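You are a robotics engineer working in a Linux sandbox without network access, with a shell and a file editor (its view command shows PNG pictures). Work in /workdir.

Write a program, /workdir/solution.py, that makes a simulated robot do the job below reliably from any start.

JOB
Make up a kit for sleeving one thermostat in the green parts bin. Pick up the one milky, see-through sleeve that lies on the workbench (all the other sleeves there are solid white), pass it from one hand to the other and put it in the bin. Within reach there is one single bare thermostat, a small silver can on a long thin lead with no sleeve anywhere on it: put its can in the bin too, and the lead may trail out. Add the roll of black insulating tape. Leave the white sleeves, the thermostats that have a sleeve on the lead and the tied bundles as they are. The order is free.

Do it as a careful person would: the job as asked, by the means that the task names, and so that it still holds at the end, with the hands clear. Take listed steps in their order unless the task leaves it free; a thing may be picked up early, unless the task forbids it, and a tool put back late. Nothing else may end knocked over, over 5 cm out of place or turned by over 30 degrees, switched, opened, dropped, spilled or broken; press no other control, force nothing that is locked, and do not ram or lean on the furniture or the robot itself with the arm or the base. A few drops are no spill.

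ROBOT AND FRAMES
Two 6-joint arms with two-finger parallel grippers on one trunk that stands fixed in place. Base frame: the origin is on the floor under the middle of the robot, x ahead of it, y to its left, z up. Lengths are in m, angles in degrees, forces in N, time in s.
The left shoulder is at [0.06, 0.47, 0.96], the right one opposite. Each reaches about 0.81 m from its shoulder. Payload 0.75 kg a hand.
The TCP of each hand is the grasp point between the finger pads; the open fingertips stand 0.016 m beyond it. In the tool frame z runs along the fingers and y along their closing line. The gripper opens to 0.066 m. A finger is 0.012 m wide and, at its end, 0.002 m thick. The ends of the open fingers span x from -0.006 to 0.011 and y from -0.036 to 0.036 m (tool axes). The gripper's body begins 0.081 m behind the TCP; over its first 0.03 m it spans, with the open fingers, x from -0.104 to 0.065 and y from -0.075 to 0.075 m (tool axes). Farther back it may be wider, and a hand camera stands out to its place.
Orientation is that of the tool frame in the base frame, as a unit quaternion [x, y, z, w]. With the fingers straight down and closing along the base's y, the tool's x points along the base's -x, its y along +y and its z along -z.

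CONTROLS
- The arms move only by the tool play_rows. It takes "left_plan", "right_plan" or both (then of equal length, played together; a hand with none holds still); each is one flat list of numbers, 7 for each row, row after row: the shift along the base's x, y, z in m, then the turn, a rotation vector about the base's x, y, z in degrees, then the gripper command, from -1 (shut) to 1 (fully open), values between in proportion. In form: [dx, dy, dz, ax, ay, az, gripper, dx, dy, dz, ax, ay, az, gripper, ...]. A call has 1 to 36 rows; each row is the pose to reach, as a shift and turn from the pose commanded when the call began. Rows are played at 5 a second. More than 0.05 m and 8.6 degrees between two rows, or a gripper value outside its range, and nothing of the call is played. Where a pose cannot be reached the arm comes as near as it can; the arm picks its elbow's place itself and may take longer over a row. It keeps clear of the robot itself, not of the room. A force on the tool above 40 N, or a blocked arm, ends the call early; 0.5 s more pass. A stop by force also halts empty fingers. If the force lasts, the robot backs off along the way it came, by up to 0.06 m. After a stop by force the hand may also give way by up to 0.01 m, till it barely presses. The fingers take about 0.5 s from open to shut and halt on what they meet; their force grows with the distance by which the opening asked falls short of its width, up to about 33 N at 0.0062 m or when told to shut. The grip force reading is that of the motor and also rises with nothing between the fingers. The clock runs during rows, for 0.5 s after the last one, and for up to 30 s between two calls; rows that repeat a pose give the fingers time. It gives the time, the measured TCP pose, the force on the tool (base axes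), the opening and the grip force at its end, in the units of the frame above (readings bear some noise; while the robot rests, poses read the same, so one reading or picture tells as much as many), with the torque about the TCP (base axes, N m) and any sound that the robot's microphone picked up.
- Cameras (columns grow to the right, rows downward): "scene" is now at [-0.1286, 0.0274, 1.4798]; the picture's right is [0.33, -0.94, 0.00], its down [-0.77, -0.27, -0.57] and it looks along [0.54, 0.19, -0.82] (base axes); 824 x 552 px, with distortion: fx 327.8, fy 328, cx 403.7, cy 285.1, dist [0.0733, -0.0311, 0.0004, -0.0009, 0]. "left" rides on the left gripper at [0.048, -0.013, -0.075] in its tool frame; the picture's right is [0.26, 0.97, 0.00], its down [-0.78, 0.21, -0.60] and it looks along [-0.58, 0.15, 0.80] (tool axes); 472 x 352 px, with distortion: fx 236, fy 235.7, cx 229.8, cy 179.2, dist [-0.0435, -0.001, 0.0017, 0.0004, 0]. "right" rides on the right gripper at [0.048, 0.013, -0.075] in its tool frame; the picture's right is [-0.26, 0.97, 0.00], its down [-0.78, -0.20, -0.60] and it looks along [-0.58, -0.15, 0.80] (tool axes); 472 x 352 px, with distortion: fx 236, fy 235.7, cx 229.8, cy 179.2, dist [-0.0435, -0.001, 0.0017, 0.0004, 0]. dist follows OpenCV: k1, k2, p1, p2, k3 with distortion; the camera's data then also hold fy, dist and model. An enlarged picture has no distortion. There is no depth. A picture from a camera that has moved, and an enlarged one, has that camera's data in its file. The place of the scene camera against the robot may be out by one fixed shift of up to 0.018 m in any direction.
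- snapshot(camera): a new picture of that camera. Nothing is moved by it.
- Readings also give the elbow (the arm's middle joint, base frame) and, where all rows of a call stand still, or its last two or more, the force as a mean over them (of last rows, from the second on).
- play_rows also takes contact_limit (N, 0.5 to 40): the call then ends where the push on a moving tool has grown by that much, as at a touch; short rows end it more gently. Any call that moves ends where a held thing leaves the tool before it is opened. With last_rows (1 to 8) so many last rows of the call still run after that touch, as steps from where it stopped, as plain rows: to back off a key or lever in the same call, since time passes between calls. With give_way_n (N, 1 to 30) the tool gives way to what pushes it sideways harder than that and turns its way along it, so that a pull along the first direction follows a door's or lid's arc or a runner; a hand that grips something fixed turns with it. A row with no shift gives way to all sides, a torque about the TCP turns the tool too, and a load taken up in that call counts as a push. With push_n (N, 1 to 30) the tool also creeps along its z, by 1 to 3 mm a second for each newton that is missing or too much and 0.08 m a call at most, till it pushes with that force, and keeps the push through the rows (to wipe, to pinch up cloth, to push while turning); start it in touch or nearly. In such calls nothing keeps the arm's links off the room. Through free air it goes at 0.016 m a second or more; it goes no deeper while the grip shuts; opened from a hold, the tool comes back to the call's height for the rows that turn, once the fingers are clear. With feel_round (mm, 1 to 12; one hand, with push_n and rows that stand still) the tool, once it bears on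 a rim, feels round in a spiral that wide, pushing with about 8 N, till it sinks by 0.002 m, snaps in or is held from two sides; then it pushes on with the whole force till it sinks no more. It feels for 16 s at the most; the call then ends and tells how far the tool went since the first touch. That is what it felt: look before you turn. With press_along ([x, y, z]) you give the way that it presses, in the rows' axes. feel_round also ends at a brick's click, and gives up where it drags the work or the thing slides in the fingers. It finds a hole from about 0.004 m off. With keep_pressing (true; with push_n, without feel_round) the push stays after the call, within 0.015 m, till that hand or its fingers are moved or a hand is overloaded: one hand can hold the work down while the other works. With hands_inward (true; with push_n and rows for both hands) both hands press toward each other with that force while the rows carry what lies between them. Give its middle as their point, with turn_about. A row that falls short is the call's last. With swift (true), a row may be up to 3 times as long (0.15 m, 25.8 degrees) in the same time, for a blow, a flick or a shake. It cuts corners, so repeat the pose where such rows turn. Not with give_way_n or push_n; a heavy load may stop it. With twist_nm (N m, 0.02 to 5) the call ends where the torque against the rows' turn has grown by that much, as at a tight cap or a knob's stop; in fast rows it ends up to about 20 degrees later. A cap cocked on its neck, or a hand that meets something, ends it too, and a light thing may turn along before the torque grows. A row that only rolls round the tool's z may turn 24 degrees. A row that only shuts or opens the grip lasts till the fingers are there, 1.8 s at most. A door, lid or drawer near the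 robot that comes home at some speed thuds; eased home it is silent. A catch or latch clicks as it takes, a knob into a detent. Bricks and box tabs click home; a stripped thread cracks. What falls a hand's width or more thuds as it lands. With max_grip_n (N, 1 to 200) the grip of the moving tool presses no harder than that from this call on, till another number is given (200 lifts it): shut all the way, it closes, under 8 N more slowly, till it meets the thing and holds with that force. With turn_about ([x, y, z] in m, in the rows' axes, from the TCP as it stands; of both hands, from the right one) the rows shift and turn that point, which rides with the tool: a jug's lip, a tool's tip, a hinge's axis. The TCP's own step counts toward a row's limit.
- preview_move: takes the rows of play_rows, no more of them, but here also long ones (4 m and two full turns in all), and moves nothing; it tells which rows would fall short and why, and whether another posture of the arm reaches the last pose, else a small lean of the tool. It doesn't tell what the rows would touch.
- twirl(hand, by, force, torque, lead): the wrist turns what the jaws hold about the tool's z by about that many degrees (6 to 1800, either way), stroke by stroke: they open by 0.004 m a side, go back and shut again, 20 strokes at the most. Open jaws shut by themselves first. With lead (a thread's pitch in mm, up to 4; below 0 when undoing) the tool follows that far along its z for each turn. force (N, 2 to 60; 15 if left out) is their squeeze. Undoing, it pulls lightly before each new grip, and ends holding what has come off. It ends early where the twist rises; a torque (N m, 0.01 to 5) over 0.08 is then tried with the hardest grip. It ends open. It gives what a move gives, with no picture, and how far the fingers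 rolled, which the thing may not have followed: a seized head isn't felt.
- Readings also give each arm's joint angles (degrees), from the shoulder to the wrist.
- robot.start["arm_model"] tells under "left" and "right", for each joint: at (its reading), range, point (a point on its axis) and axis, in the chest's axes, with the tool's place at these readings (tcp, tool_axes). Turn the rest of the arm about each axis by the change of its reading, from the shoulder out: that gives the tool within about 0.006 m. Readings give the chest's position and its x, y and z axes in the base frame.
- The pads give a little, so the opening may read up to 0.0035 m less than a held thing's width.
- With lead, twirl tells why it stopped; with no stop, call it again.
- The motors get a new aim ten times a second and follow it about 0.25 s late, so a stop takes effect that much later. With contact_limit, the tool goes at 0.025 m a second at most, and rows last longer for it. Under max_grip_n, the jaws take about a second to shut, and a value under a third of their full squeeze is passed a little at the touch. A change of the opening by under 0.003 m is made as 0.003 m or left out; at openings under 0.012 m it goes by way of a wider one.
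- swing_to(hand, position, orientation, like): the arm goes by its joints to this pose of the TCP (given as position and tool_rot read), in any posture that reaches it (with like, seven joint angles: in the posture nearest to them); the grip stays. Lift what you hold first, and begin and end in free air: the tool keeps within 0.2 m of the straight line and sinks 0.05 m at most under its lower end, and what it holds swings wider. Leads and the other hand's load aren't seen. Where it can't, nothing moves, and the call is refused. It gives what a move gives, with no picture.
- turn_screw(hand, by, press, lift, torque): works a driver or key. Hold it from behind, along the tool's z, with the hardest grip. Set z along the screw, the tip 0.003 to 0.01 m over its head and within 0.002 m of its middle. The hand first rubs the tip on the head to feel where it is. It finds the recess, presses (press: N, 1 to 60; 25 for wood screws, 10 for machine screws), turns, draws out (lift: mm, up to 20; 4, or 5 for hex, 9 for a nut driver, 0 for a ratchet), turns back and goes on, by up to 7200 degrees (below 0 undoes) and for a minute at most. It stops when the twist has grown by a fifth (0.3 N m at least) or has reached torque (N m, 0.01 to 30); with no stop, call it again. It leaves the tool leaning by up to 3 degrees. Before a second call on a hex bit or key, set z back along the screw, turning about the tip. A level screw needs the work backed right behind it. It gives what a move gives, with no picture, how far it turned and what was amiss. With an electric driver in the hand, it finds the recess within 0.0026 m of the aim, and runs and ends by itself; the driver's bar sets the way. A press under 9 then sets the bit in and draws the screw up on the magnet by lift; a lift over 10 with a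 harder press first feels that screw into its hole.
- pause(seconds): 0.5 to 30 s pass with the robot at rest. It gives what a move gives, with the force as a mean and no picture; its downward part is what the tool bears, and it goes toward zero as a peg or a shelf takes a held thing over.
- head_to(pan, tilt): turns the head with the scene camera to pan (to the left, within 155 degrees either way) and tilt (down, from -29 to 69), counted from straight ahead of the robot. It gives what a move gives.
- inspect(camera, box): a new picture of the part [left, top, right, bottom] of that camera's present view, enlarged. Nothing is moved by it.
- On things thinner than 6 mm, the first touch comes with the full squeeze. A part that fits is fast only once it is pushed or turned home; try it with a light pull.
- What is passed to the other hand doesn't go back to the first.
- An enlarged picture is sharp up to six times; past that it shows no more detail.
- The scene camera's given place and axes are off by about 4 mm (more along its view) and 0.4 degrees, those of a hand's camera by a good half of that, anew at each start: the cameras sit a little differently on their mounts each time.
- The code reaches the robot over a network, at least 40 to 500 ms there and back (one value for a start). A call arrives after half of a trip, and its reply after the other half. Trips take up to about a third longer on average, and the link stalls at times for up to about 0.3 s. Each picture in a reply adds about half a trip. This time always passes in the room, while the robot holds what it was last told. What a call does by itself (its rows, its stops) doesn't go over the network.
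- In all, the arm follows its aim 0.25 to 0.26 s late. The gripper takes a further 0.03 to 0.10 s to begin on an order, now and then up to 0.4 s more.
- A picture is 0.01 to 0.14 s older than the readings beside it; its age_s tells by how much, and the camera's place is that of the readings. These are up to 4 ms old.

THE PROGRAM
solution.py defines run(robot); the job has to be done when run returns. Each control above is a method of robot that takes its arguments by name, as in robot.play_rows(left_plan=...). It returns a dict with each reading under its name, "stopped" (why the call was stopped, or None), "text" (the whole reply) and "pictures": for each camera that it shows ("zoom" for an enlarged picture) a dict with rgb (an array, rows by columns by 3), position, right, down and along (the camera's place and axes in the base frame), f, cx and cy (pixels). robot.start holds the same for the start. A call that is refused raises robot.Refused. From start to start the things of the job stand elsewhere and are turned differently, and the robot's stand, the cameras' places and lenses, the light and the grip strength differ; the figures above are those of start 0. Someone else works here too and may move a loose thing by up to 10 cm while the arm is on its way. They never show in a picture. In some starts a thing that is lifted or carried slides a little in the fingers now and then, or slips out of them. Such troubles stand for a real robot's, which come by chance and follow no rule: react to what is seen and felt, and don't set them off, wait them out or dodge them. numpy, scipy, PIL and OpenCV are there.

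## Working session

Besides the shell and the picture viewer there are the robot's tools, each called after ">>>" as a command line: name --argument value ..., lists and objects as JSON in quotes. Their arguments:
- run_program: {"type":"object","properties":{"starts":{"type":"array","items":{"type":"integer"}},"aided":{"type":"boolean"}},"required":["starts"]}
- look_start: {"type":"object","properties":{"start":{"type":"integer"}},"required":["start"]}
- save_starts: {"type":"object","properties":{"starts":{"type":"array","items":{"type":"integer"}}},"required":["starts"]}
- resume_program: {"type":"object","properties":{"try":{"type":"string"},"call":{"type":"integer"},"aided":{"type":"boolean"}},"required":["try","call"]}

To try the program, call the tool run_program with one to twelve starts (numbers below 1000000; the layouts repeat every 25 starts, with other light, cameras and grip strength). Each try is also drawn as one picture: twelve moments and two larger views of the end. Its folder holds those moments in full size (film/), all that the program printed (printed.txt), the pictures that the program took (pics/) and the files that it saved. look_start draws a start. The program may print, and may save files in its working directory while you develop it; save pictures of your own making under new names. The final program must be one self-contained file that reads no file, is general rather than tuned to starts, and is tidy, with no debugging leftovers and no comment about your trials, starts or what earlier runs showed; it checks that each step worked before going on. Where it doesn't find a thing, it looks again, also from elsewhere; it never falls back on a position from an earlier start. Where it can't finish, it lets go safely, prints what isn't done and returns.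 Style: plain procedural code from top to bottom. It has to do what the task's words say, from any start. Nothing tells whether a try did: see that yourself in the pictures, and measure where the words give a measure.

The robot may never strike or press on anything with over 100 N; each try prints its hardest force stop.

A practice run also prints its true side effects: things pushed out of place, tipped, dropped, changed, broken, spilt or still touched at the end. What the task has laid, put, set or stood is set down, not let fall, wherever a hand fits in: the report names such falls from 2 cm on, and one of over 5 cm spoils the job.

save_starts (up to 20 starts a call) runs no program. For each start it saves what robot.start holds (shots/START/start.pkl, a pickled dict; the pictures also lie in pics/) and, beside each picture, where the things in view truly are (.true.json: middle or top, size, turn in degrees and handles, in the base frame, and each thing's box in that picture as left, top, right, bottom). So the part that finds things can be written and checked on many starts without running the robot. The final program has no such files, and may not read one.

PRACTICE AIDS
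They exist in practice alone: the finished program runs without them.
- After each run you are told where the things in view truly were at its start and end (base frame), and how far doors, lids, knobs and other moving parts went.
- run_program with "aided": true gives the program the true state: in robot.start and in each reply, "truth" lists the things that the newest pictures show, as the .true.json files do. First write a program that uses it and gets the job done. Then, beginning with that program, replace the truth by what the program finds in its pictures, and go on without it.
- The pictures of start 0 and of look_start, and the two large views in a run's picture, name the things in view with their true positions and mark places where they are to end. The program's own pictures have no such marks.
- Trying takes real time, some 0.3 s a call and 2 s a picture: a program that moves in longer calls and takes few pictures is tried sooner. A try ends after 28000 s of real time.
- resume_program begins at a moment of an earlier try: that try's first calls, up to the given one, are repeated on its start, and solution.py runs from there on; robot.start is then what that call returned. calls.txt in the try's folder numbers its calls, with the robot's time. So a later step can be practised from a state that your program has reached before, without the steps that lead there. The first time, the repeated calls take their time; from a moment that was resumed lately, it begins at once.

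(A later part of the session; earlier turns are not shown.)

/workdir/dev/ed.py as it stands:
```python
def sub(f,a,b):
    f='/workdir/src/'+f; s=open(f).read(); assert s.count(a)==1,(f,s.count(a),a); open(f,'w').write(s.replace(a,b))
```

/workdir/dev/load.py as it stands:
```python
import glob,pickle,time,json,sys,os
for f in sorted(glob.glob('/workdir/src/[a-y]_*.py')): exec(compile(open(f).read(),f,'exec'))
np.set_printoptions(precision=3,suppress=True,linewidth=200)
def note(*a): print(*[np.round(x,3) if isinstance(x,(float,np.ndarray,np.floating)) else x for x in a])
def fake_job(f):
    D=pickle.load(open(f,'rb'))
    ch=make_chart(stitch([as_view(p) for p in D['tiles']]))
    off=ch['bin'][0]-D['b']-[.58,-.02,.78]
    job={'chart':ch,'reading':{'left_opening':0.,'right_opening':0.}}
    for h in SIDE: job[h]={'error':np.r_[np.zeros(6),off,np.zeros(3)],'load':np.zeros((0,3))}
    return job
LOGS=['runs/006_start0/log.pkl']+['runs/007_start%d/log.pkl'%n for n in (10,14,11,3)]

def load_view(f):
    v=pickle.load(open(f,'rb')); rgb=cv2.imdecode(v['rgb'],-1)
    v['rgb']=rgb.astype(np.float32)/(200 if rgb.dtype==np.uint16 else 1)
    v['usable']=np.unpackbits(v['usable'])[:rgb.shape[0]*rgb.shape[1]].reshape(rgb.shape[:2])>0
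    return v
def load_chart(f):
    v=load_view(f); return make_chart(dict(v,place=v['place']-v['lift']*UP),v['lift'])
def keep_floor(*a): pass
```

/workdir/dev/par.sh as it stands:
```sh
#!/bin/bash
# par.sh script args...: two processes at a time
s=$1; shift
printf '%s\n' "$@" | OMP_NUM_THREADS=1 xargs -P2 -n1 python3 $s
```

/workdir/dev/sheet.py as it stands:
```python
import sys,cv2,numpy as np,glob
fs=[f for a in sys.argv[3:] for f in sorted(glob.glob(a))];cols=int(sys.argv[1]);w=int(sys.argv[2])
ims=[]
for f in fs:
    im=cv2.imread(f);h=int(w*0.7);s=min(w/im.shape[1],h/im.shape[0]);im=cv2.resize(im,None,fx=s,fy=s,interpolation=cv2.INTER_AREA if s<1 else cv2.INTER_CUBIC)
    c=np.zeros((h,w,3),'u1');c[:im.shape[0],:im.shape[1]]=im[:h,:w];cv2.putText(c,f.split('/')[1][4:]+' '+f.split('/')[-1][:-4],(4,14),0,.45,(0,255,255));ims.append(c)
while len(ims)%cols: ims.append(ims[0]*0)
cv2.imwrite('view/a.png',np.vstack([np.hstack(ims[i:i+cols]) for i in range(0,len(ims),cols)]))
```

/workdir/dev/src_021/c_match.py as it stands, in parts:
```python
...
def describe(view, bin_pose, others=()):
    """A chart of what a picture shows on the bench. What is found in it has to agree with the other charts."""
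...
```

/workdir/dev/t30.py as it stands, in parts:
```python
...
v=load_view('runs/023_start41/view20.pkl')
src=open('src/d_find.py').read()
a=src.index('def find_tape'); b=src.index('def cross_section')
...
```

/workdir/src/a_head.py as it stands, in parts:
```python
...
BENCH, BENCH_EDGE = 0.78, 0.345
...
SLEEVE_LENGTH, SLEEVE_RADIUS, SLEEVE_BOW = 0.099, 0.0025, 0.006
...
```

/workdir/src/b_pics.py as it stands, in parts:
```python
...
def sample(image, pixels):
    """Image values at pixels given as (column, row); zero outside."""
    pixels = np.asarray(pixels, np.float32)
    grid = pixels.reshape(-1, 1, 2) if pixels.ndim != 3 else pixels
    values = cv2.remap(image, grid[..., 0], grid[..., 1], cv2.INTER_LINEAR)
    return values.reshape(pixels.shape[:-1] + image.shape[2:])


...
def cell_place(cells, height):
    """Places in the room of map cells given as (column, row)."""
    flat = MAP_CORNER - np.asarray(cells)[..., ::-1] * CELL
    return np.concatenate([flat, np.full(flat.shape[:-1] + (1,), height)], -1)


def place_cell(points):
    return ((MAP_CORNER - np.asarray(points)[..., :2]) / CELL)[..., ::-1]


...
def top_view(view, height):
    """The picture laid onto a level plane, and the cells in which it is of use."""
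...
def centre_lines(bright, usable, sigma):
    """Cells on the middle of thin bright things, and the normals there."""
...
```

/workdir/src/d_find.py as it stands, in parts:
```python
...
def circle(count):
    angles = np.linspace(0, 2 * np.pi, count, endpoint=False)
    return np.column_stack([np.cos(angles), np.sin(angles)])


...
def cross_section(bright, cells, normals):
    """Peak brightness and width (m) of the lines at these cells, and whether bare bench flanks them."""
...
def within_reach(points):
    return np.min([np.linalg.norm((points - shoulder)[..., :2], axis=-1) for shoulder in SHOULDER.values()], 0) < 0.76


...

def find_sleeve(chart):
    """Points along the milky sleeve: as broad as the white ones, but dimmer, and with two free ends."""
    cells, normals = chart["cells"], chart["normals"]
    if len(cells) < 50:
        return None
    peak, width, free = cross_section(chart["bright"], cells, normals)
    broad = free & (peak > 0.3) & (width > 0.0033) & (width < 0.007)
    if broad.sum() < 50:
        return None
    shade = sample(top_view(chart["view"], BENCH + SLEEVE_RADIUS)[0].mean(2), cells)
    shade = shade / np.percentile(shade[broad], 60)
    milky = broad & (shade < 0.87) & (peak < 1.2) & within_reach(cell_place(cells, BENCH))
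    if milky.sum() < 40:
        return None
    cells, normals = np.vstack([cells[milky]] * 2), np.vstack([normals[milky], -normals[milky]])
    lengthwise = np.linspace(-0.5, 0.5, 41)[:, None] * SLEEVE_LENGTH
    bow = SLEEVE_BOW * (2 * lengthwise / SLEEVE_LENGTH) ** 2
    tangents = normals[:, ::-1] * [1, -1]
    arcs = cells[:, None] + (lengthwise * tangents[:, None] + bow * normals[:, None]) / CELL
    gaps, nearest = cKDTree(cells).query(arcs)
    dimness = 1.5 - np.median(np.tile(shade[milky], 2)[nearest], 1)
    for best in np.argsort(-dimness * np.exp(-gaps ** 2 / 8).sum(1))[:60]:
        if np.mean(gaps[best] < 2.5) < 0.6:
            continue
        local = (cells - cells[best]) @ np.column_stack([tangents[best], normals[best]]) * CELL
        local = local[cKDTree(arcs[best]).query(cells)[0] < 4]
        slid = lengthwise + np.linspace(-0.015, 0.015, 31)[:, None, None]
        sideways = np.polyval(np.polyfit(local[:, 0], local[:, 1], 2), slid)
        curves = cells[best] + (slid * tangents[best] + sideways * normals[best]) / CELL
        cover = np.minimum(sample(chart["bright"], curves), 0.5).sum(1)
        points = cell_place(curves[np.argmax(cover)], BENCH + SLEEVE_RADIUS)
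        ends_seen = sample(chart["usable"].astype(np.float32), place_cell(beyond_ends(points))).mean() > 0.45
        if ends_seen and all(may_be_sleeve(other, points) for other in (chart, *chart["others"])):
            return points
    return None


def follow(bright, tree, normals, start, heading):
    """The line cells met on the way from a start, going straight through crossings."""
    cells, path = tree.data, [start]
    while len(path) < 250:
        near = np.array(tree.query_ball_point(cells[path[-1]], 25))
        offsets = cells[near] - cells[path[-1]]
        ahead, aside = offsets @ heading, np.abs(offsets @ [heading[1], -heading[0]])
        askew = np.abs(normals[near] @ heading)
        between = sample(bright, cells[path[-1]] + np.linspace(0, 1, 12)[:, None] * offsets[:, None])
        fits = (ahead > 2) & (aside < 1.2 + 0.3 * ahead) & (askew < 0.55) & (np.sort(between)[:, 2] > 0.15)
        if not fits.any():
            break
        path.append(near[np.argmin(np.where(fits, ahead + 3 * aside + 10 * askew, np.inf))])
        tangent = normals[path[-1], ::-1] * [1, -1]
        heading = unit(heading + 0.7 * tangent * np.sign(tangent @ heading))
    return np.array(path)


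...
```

View /workdir/view/a.png

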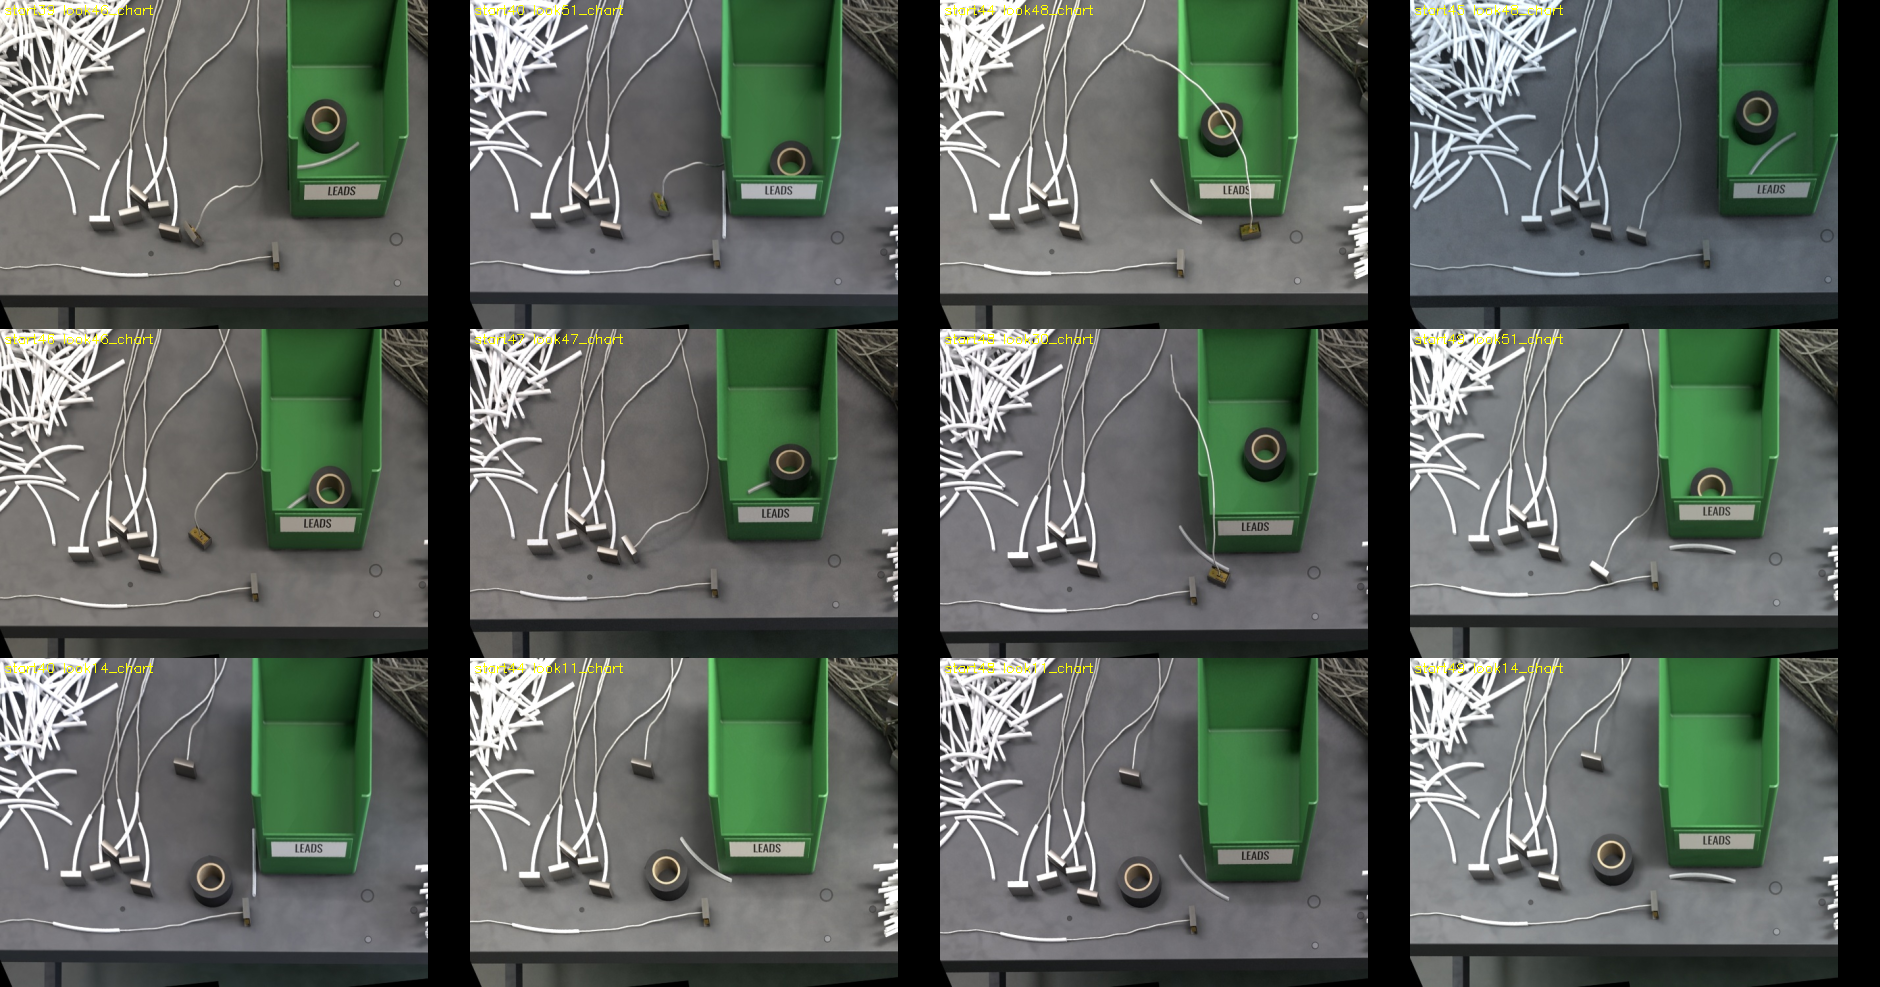

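```bash
cd /workdir && for s in 40 48 49; do echo "== $s sleeve"; awk '/^SLIP sleeve/{p=1} /^===== tape/{p=0} p' runs/025_start$s/notes.txt | grep "^grasp\|^sleeve?\|^=====\|^locate\|^area" | sed 's/  */ /g' | cut -c1-100 | head -7; done; for s in 39 40 44 46 47 48 49; do echo "== $s lead"; awk '/^SLIP lead/{p=1} p' runs/025_start$s/notes.txt | grep "^grasp\|^\[\|^=====\|^drawing\|^area\|^can seen\|^lead ev\|^grip left" | sed 's/  */ /g' | cut -c1-100 | head -9; done
```

```text
== 40 sleeve
area 0 False
===== milky sleeve 1 140.9
sleeve? [0.627 0.235 0.782] 0 41 [1. 1.]
sleeve? [0.654 0.222 0.782] 0 41 [1. 0.]
sleeve? [0.626 0.235 0.782] 0 41 [1. 1.]
sleeve? [0.626 0.236 0.782] 0 41 [1. 1.]
sleeve? [0.639 0.23 0.782] 0 41 [1. 1.]
== 48 sleeve
sleeve? [0.461 0.054 0.782] 1 41 [0. 0.]
===== milky sleeve 1 91
sleeve? [0.461 0.054 0.782] 1 41 [0. 0.]
grasp left [ 2 32 12] 0.2696 0.005637 0.011
sleeve? [0.461 0.054 0.782] 1 41 [0. 0.]
===== milky sleeve 2 91
sleeve? [0.461 0.054 0.782] 1 41 [0. 0.]
== 49 sleeve
area 0 False
===== milky sleeve 1 162.3
sleeve? [0.662 0.227 0.782] 0 41 [1. 1.]
sleeve? [0.662 0.227 0.782] 0 41 [1. 1.]
sleeve? [0.664 0.226 0.782] 0 41 [1. 1.]
sleeve? [0.661 0.228 0.782] 0 41 [1. 1.]
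sleeve? [0.664 0.226 0.782] 0 41 [1. 1.]
== 39 lead
grip left 411.3 0.024 0.0241 0.1 None
[0.452 0.152 0.78 ] around 0.22 434 thin 0.98 share 0.40 score 72
area 0 False
===== bare thermostat 2 426.6
[0.452 0.152 0.78 ] around 0.22 434 thin 0.98 share 0.40 score 72
[0.454 0.149 0.78 ] around 0.21 433 thin 0.99 share 0.36 score 62
[0.451 0.156 0.78 ] around 0.26 437 thin 0.98 share 0.39 score 64
[0.45 0.154 0.78 ] around 0.23 437 thin 0.99 share 0.39 score 68
grip left 447 0.066 0.0659 0 None
== 40 lead
grip left 409.1 0.024 0.0241 0.1 None
area 0 False
===== bare thermostat 2 424.2
grip left 443.5 0.066 0.0661 0.2 None
grip left 451.2 0.066 0.0661 0 None
grip left 457 0.066 0.0661 0.1 None
grip left 462.7 0.066 0.0661 0.1 None
area 0 False
===== milky sleeve 0 512.1
== 44 lead
grip left 434.4 0.024 0.024 0.1 None
area 207 False
===== milky sleeve 0 451.9
grasp left [ 2 24 12] 0.01788 0 0
grip left 460.4 0.02 0.02 0.1 None
grip left 474.7 0 0.0033 31.6 None
grip left 505.5 0.04 0.0404 0 None
area 971 True
== 46 lead
grip left 446.9 0.024 0.0241 0.1 None
[0.497 0.148 0.78 ] around 0.03 395 thin 0.96 share 0.36 score 84
area 0 False
===== bare thermostat 2 465.5
[0.497 0.148 0.78 ] around 0.03 395 thin 0.96 share 0.36 score 84
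[0.501 0.143 0.78 ] around 0.04 393 thin 0.99 share 0.37 score 86
[0.582 0.279 0.78 ] around 0.41 361 thin 0.75 share 0.49 score 53
[0.57 0.287 0.78 ] around 0.38 372 thin 0.74 share 0.40 score 39
[0.492 0.152 0.78 ] around 0.03 148 thin 0.97 share 0.35 score 48
== 47 lead
grip left 425.3 0.024 0.0241 0.1 None
[0.469 0.199 0.78 ] around 0.40 458 thin 0.98 share 0.74 score 133
===== bare thermostat 2 431.3
[0.469 0.199 0.78 ] around 0.40 458 thin 0.98 share 0.74 score 133
grasp left [ 0 -24 0] 0.005702 0 0
grip left 436.2 0.024 0.0241 0.1 None
lead evidence 20 [0. 0. 0. 0. 0. 0. 0. 0. 0. 0. 0. 0. 0. 0.1 0.5 0.9 1. 1. 1. 1. ]
[0.469 0.199 0.78 ] around 0.38 458 thin 0.97 share 0.75 score 137
===== bare thermostat 3 449.7
== 48 lead
grip left 233.8 0.024 0.0239 0 None
area 0 False
===== bare thermostat 2 249.8
[0.562 0.284 0.78 ] around 0.39 371 thin 0.75 share 0.50 score 58
[0.562 0.284 0.78 ] around 0.39 371 thin 0.75 share 0.50 score 58
[0.562 0.284 0.78 ] around 0.39 371 thin 0.75 share 0.50 score 58
[0.562 0.284 0.78 ] around 0.39 371 thin 0.75 share 0.50 score 58
grip left 268.7 0.066 0.066 0 None
grip left 276.2 0.066 0.066 0 None
== 49 lead
grip left 474.7 0.024 0.024 0 None
[0.587 0.297 0.78 ] around 0.38 374 thin 0.69 share 0.48 score 49
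[0.44 0.154 0.78 ] around 0.21 158 thin 1.00 share 0.69 score 92
===== bare thermostat 2 480.4
[0.587 0.297 0.78 ] around 0.38 374 thin 0.69 share 0.48 score 49
[0.44 0.154 0.78 ] around 0.21 158 thin 1.00 share 0.69 score 92
grasp left [ 0 -24 6] 0.01154 0 0
grip left 486.4 0.024 0.024 0 None
lead evidence 20 [0. 0. 0. 0. 0. 0. 0. 0. 0. 0. 0. 0. 0. 0. 0. 0. 0. 0. 0. 0.]
```

```bash
cd /workdir && cat > dev/t31.py <<'EOF'
exec(open('dev/load.py').read())
def note(*a): pass
def stats(f,ps):
    ch=load_chart(f); s=find_sleeve(ch)
    cells, normals = ch["cells"], ch["normals"]
    peak, width, free = cross_section(ch["bright"], cells, normals)
    broad = free & (peak > 0.3) & (width > 0.0033) & (width < 0.007)
    shade = sample(top_view(ch["view"], BENCH + SLEEVE_RADIUS)[0].mean(2), cells)
    shade = shade / np.percentile(shade[broad], 60)
    P=cell_place(cells,BENCH)
    if ps is None:
        if s is None: return
        ps=s[:,:2]
    else: ps=np.linspace(*np.array(ps),40)
    m=cKDTree(ps).query(P[:,:2])[0]<0.008
    q=lambda x:np.percentile(x,[10,50,90]).round(2)
    w=broad&~m&within_reach(P)
    print(f[5:],s is not None,m.sum(),(m&broad).sum(),'peak',q(peak[m&broad]) if (m&broad).any() else '','shade',q(shade[m&broad]) if (m&broad).any() else '','| white peak',q(peak[w]),'shade',q(shade[w]),flush=True)
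stats('runs/025_start49/chart14.pkl',[[0.46,0.05],[0.452,-0.05]])
stats('runs/025_start40/chart14.pkl',[[0.44,0.06],[0.54,0.06]])
stats('runs/023_start33/chart13.pkl',[[0.44,0.103],[0.34,0.1]])
stats('runs/025_start48/chart11.pkl',None)
stats('runs/025_start44/chart11.pkl',None)
for f in sorted(glob.glob('runs/02[45]*/chart01.pkl')): stats(f,None)
EOF
python3 dev/t31.py
```

```text
025_start49/chart14.pkl False 4 4 peak [0.5  0.72 1.03] shade [0.63 0.67 0.76] | white peak [0.95 1.32 1.6 ] shade [0.71 1.01 1.04]
025_start40/chart14.pkl False 84 57 peak [1.21 1.29 1.56] shade [0.53 0.62 0.71] | white peak [0.87 1.73 2.04] shade [0.52 1.01 1.04]
023_start33/chart13.pkl False 72 63 peak [0.97 1.08 1.36] shade [0.72 0.76 0.79] | white peak [0.98 1.5  1.76] shade [0.69 1.   1.04]
025_start48/chart11.pkl True 118 110 peak [0.9  1.   1.34] shade [0.51 0.57 0.64] | white peak [0.9  1.53 1.88] shade [0.65 1.   1.02]
024_start30/chart01.pkl True 109 105 peak [0.94 1.   1.15] shade [0.54 0.59 0.62] | white peak [0.91 1.89 2.16] shade [0.51 1.02 1.08]
024_start32/chart01.pkl True 106 103 peak [0.77 0.91 1.03] shade [0.47 0.51 0.54] | white peak [0.86 1.78 2.28] shade [0.53 1.   1.06]
024_start33/chart01.pkl True 111 106 peak [0.73 0.81 0.89] shade [0.52 0.62 0.66] | white peak [0.95 1.5  1.76] shade [0.69 1.   1.04]
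024_start34/chart01.pkl True 109 105 peak [0.89 0.92 1.09] shade [0.5  0.58 0.62] | white peak [0.73 1.79 2.1 ] shade [0.44 1.   1.04]
024_start35/chart01.pkl True 106 100 peak [0.73 0.78 0.85] shade [0.51 0.61 0.65] | white peak [0.99 1.53 1.78] shade [0.68 1.01 1.05]
024_start37/chart01.pkl True 108 104 peak [0.91 1.03 1.18] shade [0.6  0.65 0.68] | white peak [0.5  1.65 1.92] shade [0.49 1.01 1.1 ]
024_start38/chart01.pkl True 105 98 peak [0.71 0.75 0.84] shade [0.6  0.69 0.73] | white peak [0.87 1.15 1.4 ] shade [0.78 1.01 1.05]
024_start41/chart01.pkl True 107 101 peak [0.76 0.8  0.86] shade [0.52 0.62 0.67] | white peak [0.95 1.41 1.74] shade [0.7  1.   1.05]
025_start39/chart01.pkl True 111 105 peak [0.78 0.83 0.94] shade [0.52 0.62 0.67] | white peak [1.   1.45 1.75] shade [0.68 1.   1.03]
025_start40/chart01.pkl True 110 107 peak [0.81 0.87 0.97] shade [0.5  0.56 0.59] | white peak [0.85 1.72 2.02] shade [0.52 1.01 1.05]
025_start44/chart01.pkl True 106 102 peak [0.75 0.81 0.92] shade [0.55 0.62 0.65] | white peak [1.06 1.49 1.77] shade [0.69 1.   1.06]
025_start45/chart01.pkl True 107 102 peak [0.74 0.78 0.88] shade [0.54 0.62 0.64] | white peak [0.83 1.32 1.69] shade [0.7  1.   1.07]
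025_start46/chart01.pkl True 108 101 peak [0.76 0.81 0.91] shade [0.55 0.64 0.69] | white peak [0.99 1.36 1.69] shade [0.73 1.   1.04]
025_start47/chart01.pkl True 106 102 peak [0.71 0.83 0.89] shade [0.59 0.67 0.72] | white peak [0.97 1.26 1.6 ] shade [0.76 1.   1.06]
025_start48/chart01.pkl True 102 97 peak [0.72 0.78 0.85] shade [0.49 0.58 0.61] | white peak [0.92 1.53 1.86] shade [0.65 1.   1.02]
025_start49/chart01.pkl True 107 103 peak [0.71 0.77 0.83] shade [0.54 0.63 0.67] | white peak [0.96 1.33 1.6 ] shade [0.72 1.02 1.05]
```

```bash
cd /workdir && python3 - <<'EOF'
exec(open('dev/ed.py').read())
sub('d_find.py','''    cells, normals = chart["cells"], chart["normals"]
    if len(cells) < 50:
''','''    cells, normals = centre_lines(chart["bright"], chart["usable"], 1.8)
    if len(cells) < 50:
''')
sub('d_find.py','''    shade = shade / np.percentile(shade[broad], 60)
    milky = broad & (shade < 0.87) & (peak < 1.2) & within_reach(cell_place(cells, BENCH))
''','''    shade, peak = shade / np.percentile(shade[broad], 60), peak / np.percentile(peak[broad], 60)
    milky = broad & (shade < 0.87) & (peak < 0.87) & within_reach(cell_place(cells, BENCH))
''')
EOF
cat > dev/t15.py <<'EOF'
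exec(open('dev/load.py').read())
def note(*a): pass
for run in sys.argv[1:]:
    out=[]; last=None
    for f in sorted(glob.glob(run+'/chart*.pkl')):
        ch=load_chart(f); s=find_sleeve(ch)
        r='-' if s is None else ','.join(str(int(x)) for x in np.round((s[20]-ch['bin'][0])[:2]*100))
        if r!=last: out.append(f[-6:-4]+':'+r)
        last=r
    print(run[5:],' '.join(out),flush=True)
EOF
time dev/par.sh dev/t15.py runs/025_* runs/024_* runs/023_* runs/021_* | sort | tr '\n' '|'
```

```text
021_start11 01:-5,16 28:-|021_start13 01:-5,16 14:-|021_start21 01:-5,16 12:2,21 31:-|021_start22 01:-5,16 28:-|021_start23 01:-5,16 08:1,21 30:-|021_start24 01:-5,16 28:-|021_start25 01:-5,16 28:-|021_start26 01:-5,16 28:-|021_start27 01:-5,16 28:-|021_start43 01:-5,16 28:-|023_start28 01:-5,16 17:-|023_start29 01:-5,16 17:-|023_start31 01:-5,16 17:-|023_start33 01:-5,16 13:-|023_start36 01:-5,16 17:-|023_start41 01:-5,16 17:-|023_start42 01:-5,16 17:-|023_start52 01:-5,16 17:-|024_start30 01:-5,16 19:-|024_start32 01:-5,16 18:-|024_start33 01:-5,16 18:-|024_start34 01:-5,16 19:-|024_start35 01:-6,16 18:-|024_start37 01:-5,16 18:-|024_start38 01:-5,16 18:-|024_start41 01:-5,16 18:-|025_start39 01:-5,16 14:-17,7 22:-|025_start40 01:-5,16 14:-|025_start44 01:-5,16 11:-|025_start45 01:-5,16 22:-|025_start46 01:-5,16 01:- 11:-5,16 11:-|025_start47 01:-5,16 11:-5,14 23:-|025_start48 01:-5,16 11:-12,8 14:-12,7 15:-12,8 16:-12,7 26:-12,8 33:-12,7 34:-12,8 52:-12,7 53:-12,8 54:-12,7 62:-12,8|025_start49 01:-5,16 00:-|
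real	1m4.330s
user	1m58.913s
sys	0m7.267s
```

```bash
cd /workdir && cat > dev/t37.py <<'EOF'
exec(open('dev/load.py').read())
src=open('src/d_find.py').read()
s=src[src.index('def find_sleeve'):src.index('def follow')]
s=s.replace("    if milky.sum() < 40:","    G.update(cells=cells,milky=milky,broad=broad,peak=peak,shade=shade)\n    if milky.sum() < 40:").replace("        if np.mean(gaps[best] < 2.5) < 0.6:","        G['c'].append((cell_place(cells[best],0)[:2].round(2),round(np.mean(gaps[best]<2.5),2)))\n        if np.mean(gaps[best] < 2.5) < 0.6:").replace("        if ends_seen and all","        G['c'].append(('ends',ends_seen))\n        if ends_seen and all")
exec(s)
T=[]
for f in sys.argv[1:]:
    G={'c':[]}; N=[]
    def note(*a): N.append(a)
    ch=load_chart(f); r=find_sleeve(ch)
    print(f,r is not None,G['c'][:4],N[:2])
    im=np.clip(128+ch['bright']*80,0,255).astype('u1')*ch['usable']; im=cv2.resize(cv2.cvtColor(im,8),None,fx=2,fy=2)
    for c,m,b,p,sh in zip(G['cells'],G['milky'],G['broad'],G['peak'],G['shade']):
        cv2.circle(im,tuple((c*2+.5).round().astype(int)),1,(0,255,0) if m else (0,0,255) if b and sh>=.87 else (0,255,255) if b else (255,0,0),-1)
    T.append(im[660:1360,560:1240])
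while len(T)%3: T.append(T[0]*0)
cv2.imwrite('view/a.png',np.vstack([np.hstack(T[i:i+3]) for i in range(0,len(T),3)]))
EOF
python3 dev/t37.py runs/025_start44/chart11.pkl runs/021_start13/chart14.pkl runs/025_start49/chart14.pkl runs/023_start33/chart13.pkl runs/025_start40/chart14.pkl | sed 's/array//g; s/np.float64//g; s/np.int64//g; s/  */ /g' | cut -c1-330
```

```text
runs/025_start44/chart11.pkl False [(([ 0.36, -0.01]), (0.54)), (([ 0.36, -0.02]), (0.54)), (([ 0.36, -0.02]), (0.51)), (([ 0.36, -0.01]), (0.49))] []
runs/021_start13/chart14.pkl False [(([0.53, 0.16]), (0.56)), (([0.53, 0.16]), (0.59)), (([0.53, 0.17]), (0.56)), (([0.53, 0.15]), (0.54))] []
runs/025_start49/chart14.pkl False [(([0.37, 0.18]), (0.54)), (([0.37, 0.18]), (0.56)), (([0.37, 0.18]), (0.56)), (([0.37, 0.18]), (0.56))] []
runs/023_start33/chart13.pkl False [(([ 0.68, -0.33]), (0.41)), (([ 0.65, -0.32]), (0.39)), (([ 0.65, -0.32]), (0.41)), (([ 0.66, -0.32]), (0.41))] []
runs/025_start40/chart14.pkl False [(([ 0.66, -0.33]), (0.39)), (([ 0.68, -0.33]), (0.41)), (([ 0.67, -0.33]), (0.44)), (([0.76, 0.23]), (0.51))] []
```

View /workdir/view/a.png

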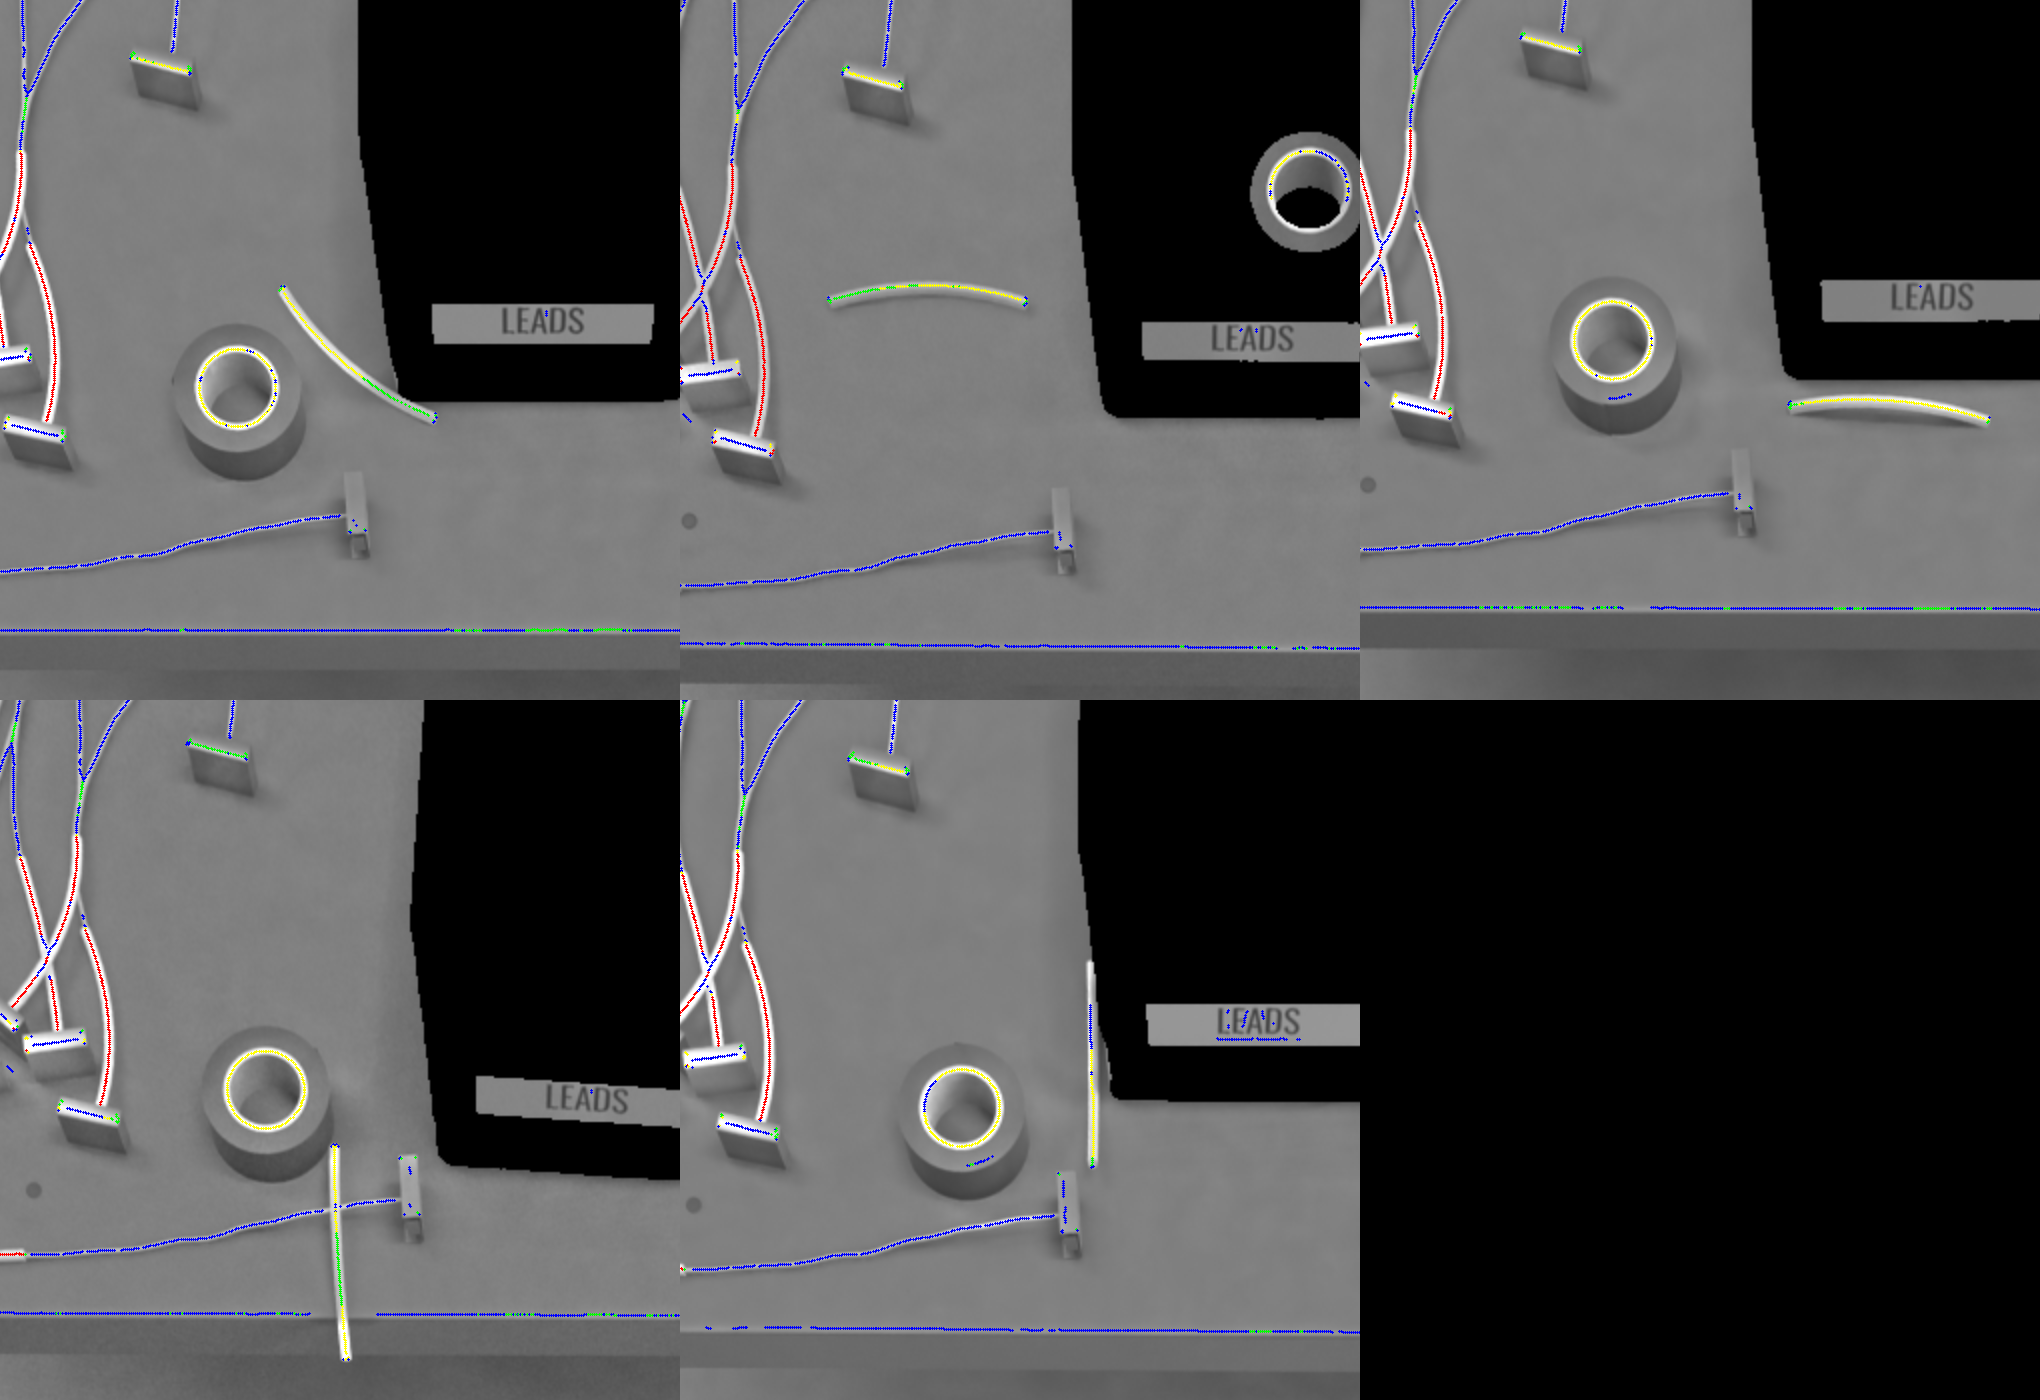

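```bash
cd /workdir && python3 - <<'EOF'
exec(open('dev/ed.py').read())
sub('d_find.py','''    shade, peak = shade / np.percentile(shade[broad], 60), peak / np.percentile(peak[broad], 60)
    milky = broad & (shade < 0.87) & (peak < 0.87) & within_reach(cell_place(cells, BENCH))
''','''    white = broad & (shade > 0.9 * np.percentile(shade[broad], 90))
    shade, peak = shade / np.median(shade[white]), peak / np.median(peak[white])
    milky = broad & (shade < 0.87) & (peak > 0.33) & (peak < 0.92) & within_reach(cell_place(cells, BENCH))
''')
s=open('dev/t15.py').read().replace("sorted(glob.glob(run+'/chart*.pkl'))","sorted(glob.glob(run+'/chart??.pkl'))"); open('dev/t15.py','w').write(s)
EOF
dev/par.sh dev/t15.py runs/025_* runs/024_* runs/023_* runs/021_* runs/020_* | sort | sed 's/_start/\//; s/01:-5,16 //' | tr '\n' '|'
```

```text
020/11 27:-14,12 34:-|020/12 25:-|020/13 60:-|020/16 25:-|020/17 25:-|020/18 08:2,17 27:-|020/19 26:-|020/20 25:-|020/21 25:-|020/9 25:-|021/11 28:-|021/13 28:-|021/21 12:2,21 31:-|021/22 28:-|021/23 08:1,21 30:-|021/24 28:-|021/25 28:-|021/26 28:-|021/27 28:-|021/43 28:-|023/28 17:-|023/29 17:-|023/31 17:-|023/33 13:- 23:-16,13|023/36 17:-|023/41 17:-|023/42 17:-|023/52 17:-|024/30 19:-|024/32 18:-|024/33 18:-|024/34 19:-|024/35 01:-6,16 18:-|024/37 18:-|024/38 18:-|024/41 18:-|025/39 14:-17,7 22:-|025/40 14:-|025/44 11:-10,10 14:- 15:-10,10 59:-|025/45 22:-|025/46 22:-|025/47 11:-5,14 23:-|025/48 11:-12,8 35:-11,8 52:-12,8|025/49 14:-|
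```

```bash
cd /workdir && python3 dev/t37.py runs/025_start49/chart14.pkl runs/023_start33/chart13.pkl runs/025_start40/chart14.pkl | sed 's/array//g; s/np.float64//g; s/np.int64//g; s/  */ /g' | cut -c1-400; python3 -c "
import cv2;im=cv2.imread('/workdir/view/a.png');cv2.imwrite('/workdir/view/a.png',im[200:])"
```

```text
runs/025_start49/chart14.pkl False [(([ 0.37, -0.19]), (0.32)), (([ 0.37, -0.19]), (0.32)), (([ 0.37, -0.19]), (0.34)), (([ 0.37, -0.18]), (0.32))] []
runs/023_start33/chart13.pkl False [(([ 0.75, -0.32]), (0.41)), (([ 0.75, -0.32]), (0.41)), (([ 0.78, -0.33]), (0.46)), (([0.4, 0.1]), (0.56))] []
runs/025_start40/chart14.pkl False [(([0.48, 0.06]), (0.46)), (([0.48, 0.06]), (0.49)), (([0.76, 0.23]), (0.51)), (([0.77, 0.23]), (0.49))] []
```

View /workdir/view/a.png

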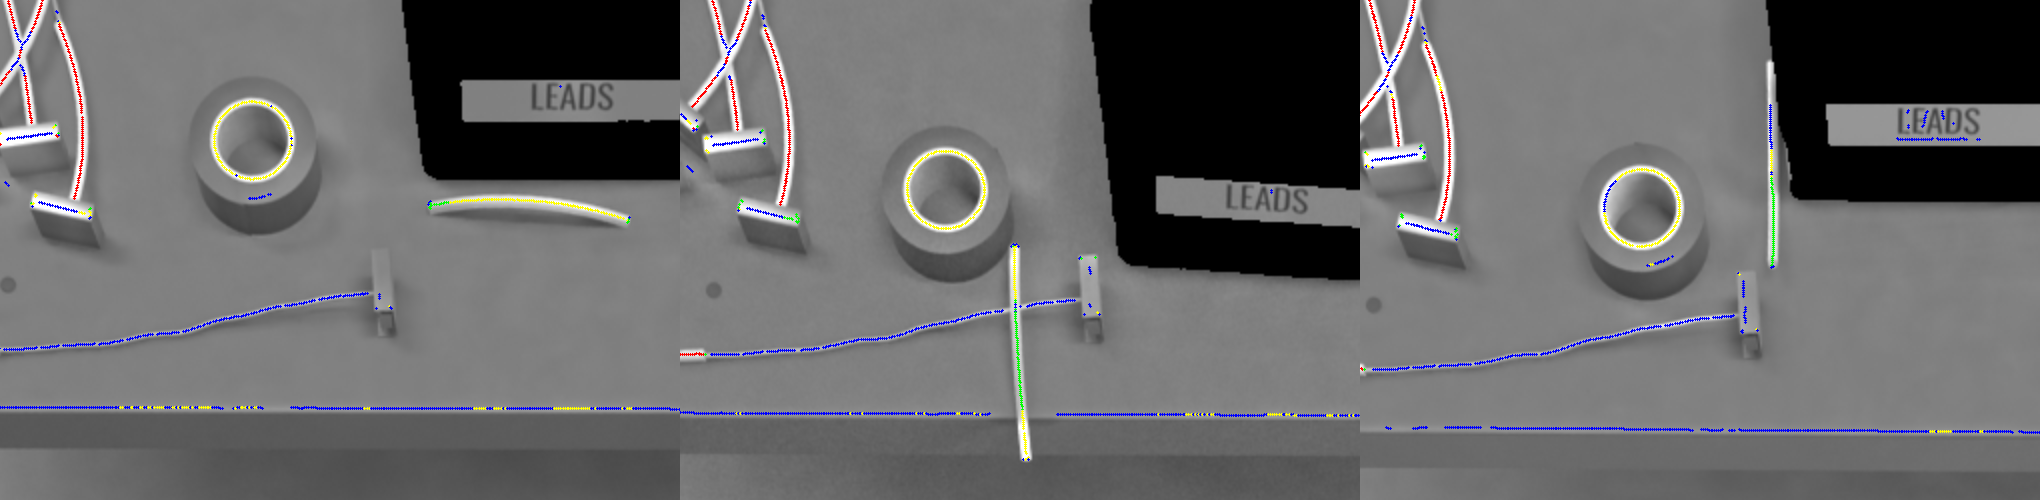

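```bash
cd /workdir && python3 - <<'EOF'
exec(open('dev/ed.py').read())
sub('d_find.py',''' & (peak < 0.92) &''',''' &''')
EOF
dev/par.sh dev/t15.py runs/025_* runs/024_* runs/023_* runs/021_* runs/020_* runs/022_* runs/018_* | sort | sed 's/_start/\//; s/01:-5,16 //' | grep -v '^[0-9/]* [0-9]*:-$' | tr '\n' '|'
cat > dev/t16.py <<'EOF'
exec(open('dev/load.py').read())
def note(*a): pass
for run in sys.argv[1:]:
    out=[]; H={}
    for f in sorted(glob.glob(run+'/view??.pkl')):
        n=int(f[-6:-4]); v=load_view(f)
        if v['tool'][0][2]<0.96: continue
        cf=[g for g in sorted(glob.glob(run+'/chart??.pkl')) if int(g[-6:-4])<n][-1]
        if cf not in H: H={cf:load_chart(cf)}
        head=H[cf]
        ch=describe(v,head['bin'],[head]); s=find_sleeve(ch)
        if s is not None: out.append('%d:'%n+','.join(str(int(x)) for x in np.round((s[20]-ch['bin'][0])[:2]*100)))
    print(run[5:],' '.join(out),flush=True)
EOF
echo; dev/par.sh dev/t16.py runs/025_* runs/024_* runs/023_* | sort | sed 's/_start/\//' | tr '\n' '|'
```

```text
018/11 24:-13,13 30:-|020/11 27:-14,12 34:-|020/18 08:2,17 27:-|021/13 28:-1,53|021/21 12:2,21 31:-|021/23 08:1,21 30:-|022/11 01:-5,16|022/13 10:3,17 18:4,16|022/16 01:-5,16|022/17 01:-5,16|022/26 10:-5,17 18:-5,16|022/27 18:-4,16|023/33 13:-16,13|024/35 01:-6,16 18:-|025/39 14:-17,7 22:-|025/40 14:- 17:-11,8 18:- 54:-10,8 55:- 67:-11,8 68:- 80:-11,8 81:-|025/44 11:-10,10 59:-|025/47 11:-5,14 23:- 37:-2,54 47:- 57:-2,54|025/48 11:-12,8 35:-11,8 52:-12,8|025/49 14:-13,2|
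023/28 2:-6,16 3:-5,16 5:-6,17|023/29 2:-5,16 3:-5,16|023/31 2:-5,16 3:-5,16|023/33 2:-5,16 3:-5,16|023/36 2:-5,16 3:-5,16 6:-5,17|023/41 2:-5,16 3:-5,16|023/42 2:-5,16 3:-5,16|023/52 2:-5,16 3:-5,16|024/30 2:-5,17 3:-5,16|024/32 2:-5,16 3:-5,16|024/33 2:-5,16 3:-5,16|024/34 2:-5,16 3:-5,16 5:-5,18|024/35 2:-6,16 3:-6,16|024/37 2:-5,17 3:-5,16|024/38 3:-5,16|024/41 2:-5,16 3:-5,16|025/39 2:-5,17 3:-5,16|025/40 2:-5,16 3:-5,16|025/44 3:-5,16 18:-10,10 20:-10,10|025/45 2:-5,16 3:-6,15 6:-6,16|025/46 2:-5,16 3:-5,16|025/47 2:-5,16 3:-5,16|025/48 2:-5,16 3:-5,16 36:-12,8 37:-12,8 39:-12,8 55:-12,8 56:-12,8 58:-12,8|025/49 2:-5,17 3:-5,16 20:-13,2 24:-13,2 72:-13,2 79:-13,2 83:-13,2|
```

```bash
cd /workdir && cat > dev/t38.py <<'EOF'
exec(open('dev/load.py').read())
src=open('src/d_find.py').read()
s=src[src.index('def find_sleeve'):src.index('def follow')]
s=s.replace("            return points","            n=cKDTree(cells).query(place_cell(points))[1]; return points,np.median(np.tile(shade[milky],2)[n]),np.median(np.tile(peak[milky],2)[n])")
exec(s)
def note(*a): pass
for f in sys.argv[1:]:
    ch=load_chart(f); r=find_sleeve(ch)
    print(f[5:],None if r is None else (r[0][20][:2].round(2),'%.2f %.2f'%r[1:]),flush=True)
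EOF
dev/par.sh dev/t38.py runs/021_start13/chart{01,28}.pkl runs/025_start47/chart{01,37,57}.pkl runs/025_start49/chart14.pkl runs/023_start33/chart13.pkl runs/025_start40/chart17.pkl runs/025_start44/chart11.pkl runs/025_start48/chart11.pkl runs/025_start39/chart14.pkl runs/024_start3{7,8}/chart01.pkl runs/020_start11/chart27.pkl; python3 dev/sheet.py 2 650 runs/021_start13/look28_chart.jpg runs/025_start47/look37_chart.jpg
```

```text
021_start13/chart01.pkl (array([0.53, 0.15]), '0.69 0.86')
021_start13/chart28.pkl (array([0.57, 0.52]), '0.86 0.88')
025_start47/chart01.pkl (array([0.54, 0.15]), '0.59 0.66')
025_start47/chart37.pkl (array([0.57, 0.52]), '0.87 0.89')
025_start47/chart57.pkl (array([0.58, 0.52]), '0.87 0.90')
025_start49/chart14.pkl (array([0.47, 0.01]), '0.68 1.10')
023_start33/chart13.pkl (array([0.39, 0.1 ]), '0.75 0.87')
025_start40/chart17.pkl (array([0.48, 0.06]), '0.55 0.99')
025_start44/chart11.pkl (array([0.49, 0.1 ]), '0.58 0.89')
025_start48/chart11.pkl (array([0.46, 0.05]), '0.58 0.67')
025_start39/chart14.pkl (array([0.42, 0.01]), '0.69 0.62')
024_start37/chart01.pkl (array([0.52, 0.15]), '0.59 0.73')
024_start38/chart01.pkl (array([0.55, 0.15]), '0.67 0.73')
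020_start11/chart27.pkl (array([0.45, 0.01]), '0.65 0.60')
```

```bash
cd /workdir && python3 - <<'EOF'
exec(open('dev/ed.py').read())
sub('d_find.py','''(shade < 0.87) & (peak > 0.33) &''','''(shade < 0.82) & (peak > 0.33) & (peak < 1.2) &''')
EOF
dev/par.sh dev/t15.py runs/025_* runs/024_* runs/023_* runs/021_* runs/020_* runs/022_* runs/018_* | sort | sed 's/_start/\//; s/01:-5,16 //' | grep -v '^[0-9/]* [0-9]*:-$' | tr '\n' '|'; echo;  dev/par.sh dev/t38.py runs/0{18,2?}_*/chart01.pkl | awk -F"'" '{print $2}' | sort | awk '{printf "%s; ", $0}' | cut -c1-700
```

```text
018/11 24:-13,13 30:-|020/11 27:-14,12 34:-|020/18 08:2,17 27:-|021/21 12:2,21 31:-|021/23 08:1,21 30:-|022/11 01:-5,16|022/13 10:3,17 18:4,16|022/16 01:-5,16|022/17 01:-5,16|022/26 10:-5,17 18:-5,16|022/27 18:-4,16|023/33 13:-16,13|024/35 01:-6,16 18:-|025/39 14:-17,7 22:-|025/40 14:- 17:-11,8 18:- 54:-10,8 55:- 67:-11,8 68:- 80:-11,8 81:-|025/44 11:-10,10 59:-|025/47 11:-5,14 23:-|025/48 11:-12,8 35:-11,8 52:-12,8|025/49 14:-13,2 56:- 60:-13,2|
0.49 0.55; 0.55 0.54; 0.55 0.60; 0.55 0.60; 0.56 0.57; 0.57 0.53; 0.57 0.54; 0.57 0.54; 0.57 0.54; 0.57 0.57; 0.57 0.59; 0.57 0.67; 0.58 0.53; 0.58 0.55; 0.59 0.52; 0.59 0.55; 0.59 0.57; 0.59 0.59; 0.59 0.61; 0.59 0.63; 0.59 0.63; 0.59 0.66; 0.59 0.73; 0.59 0.76; 0.60 0.55; 0.60 0.56; 0.60 0.59; 0.60 0.59; 0.60 0.60; 0.61 0.55; 0.61 0.58; 0.61 0.58; 0.61 0.59; 0.61 0.62; 0.61 0.62; 0.61 0.62; 0.61 0.63; 0.62 0.59; 0.62 0.63; 0.62 0.64; 0.62 0.68; 0.63 0.65; 0.63 0.65; 0.63 0.66; 0.63 0.67; 0.63 0.70; 0.64 0.60; 0.64 0.67; 0.65 0.69; 0.65 0.71; 0.67 0.73; 0.68 0.70; 0.68 0.70; 0.68 0.83; 0.69 0.86; 0.69 0.86; 
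```

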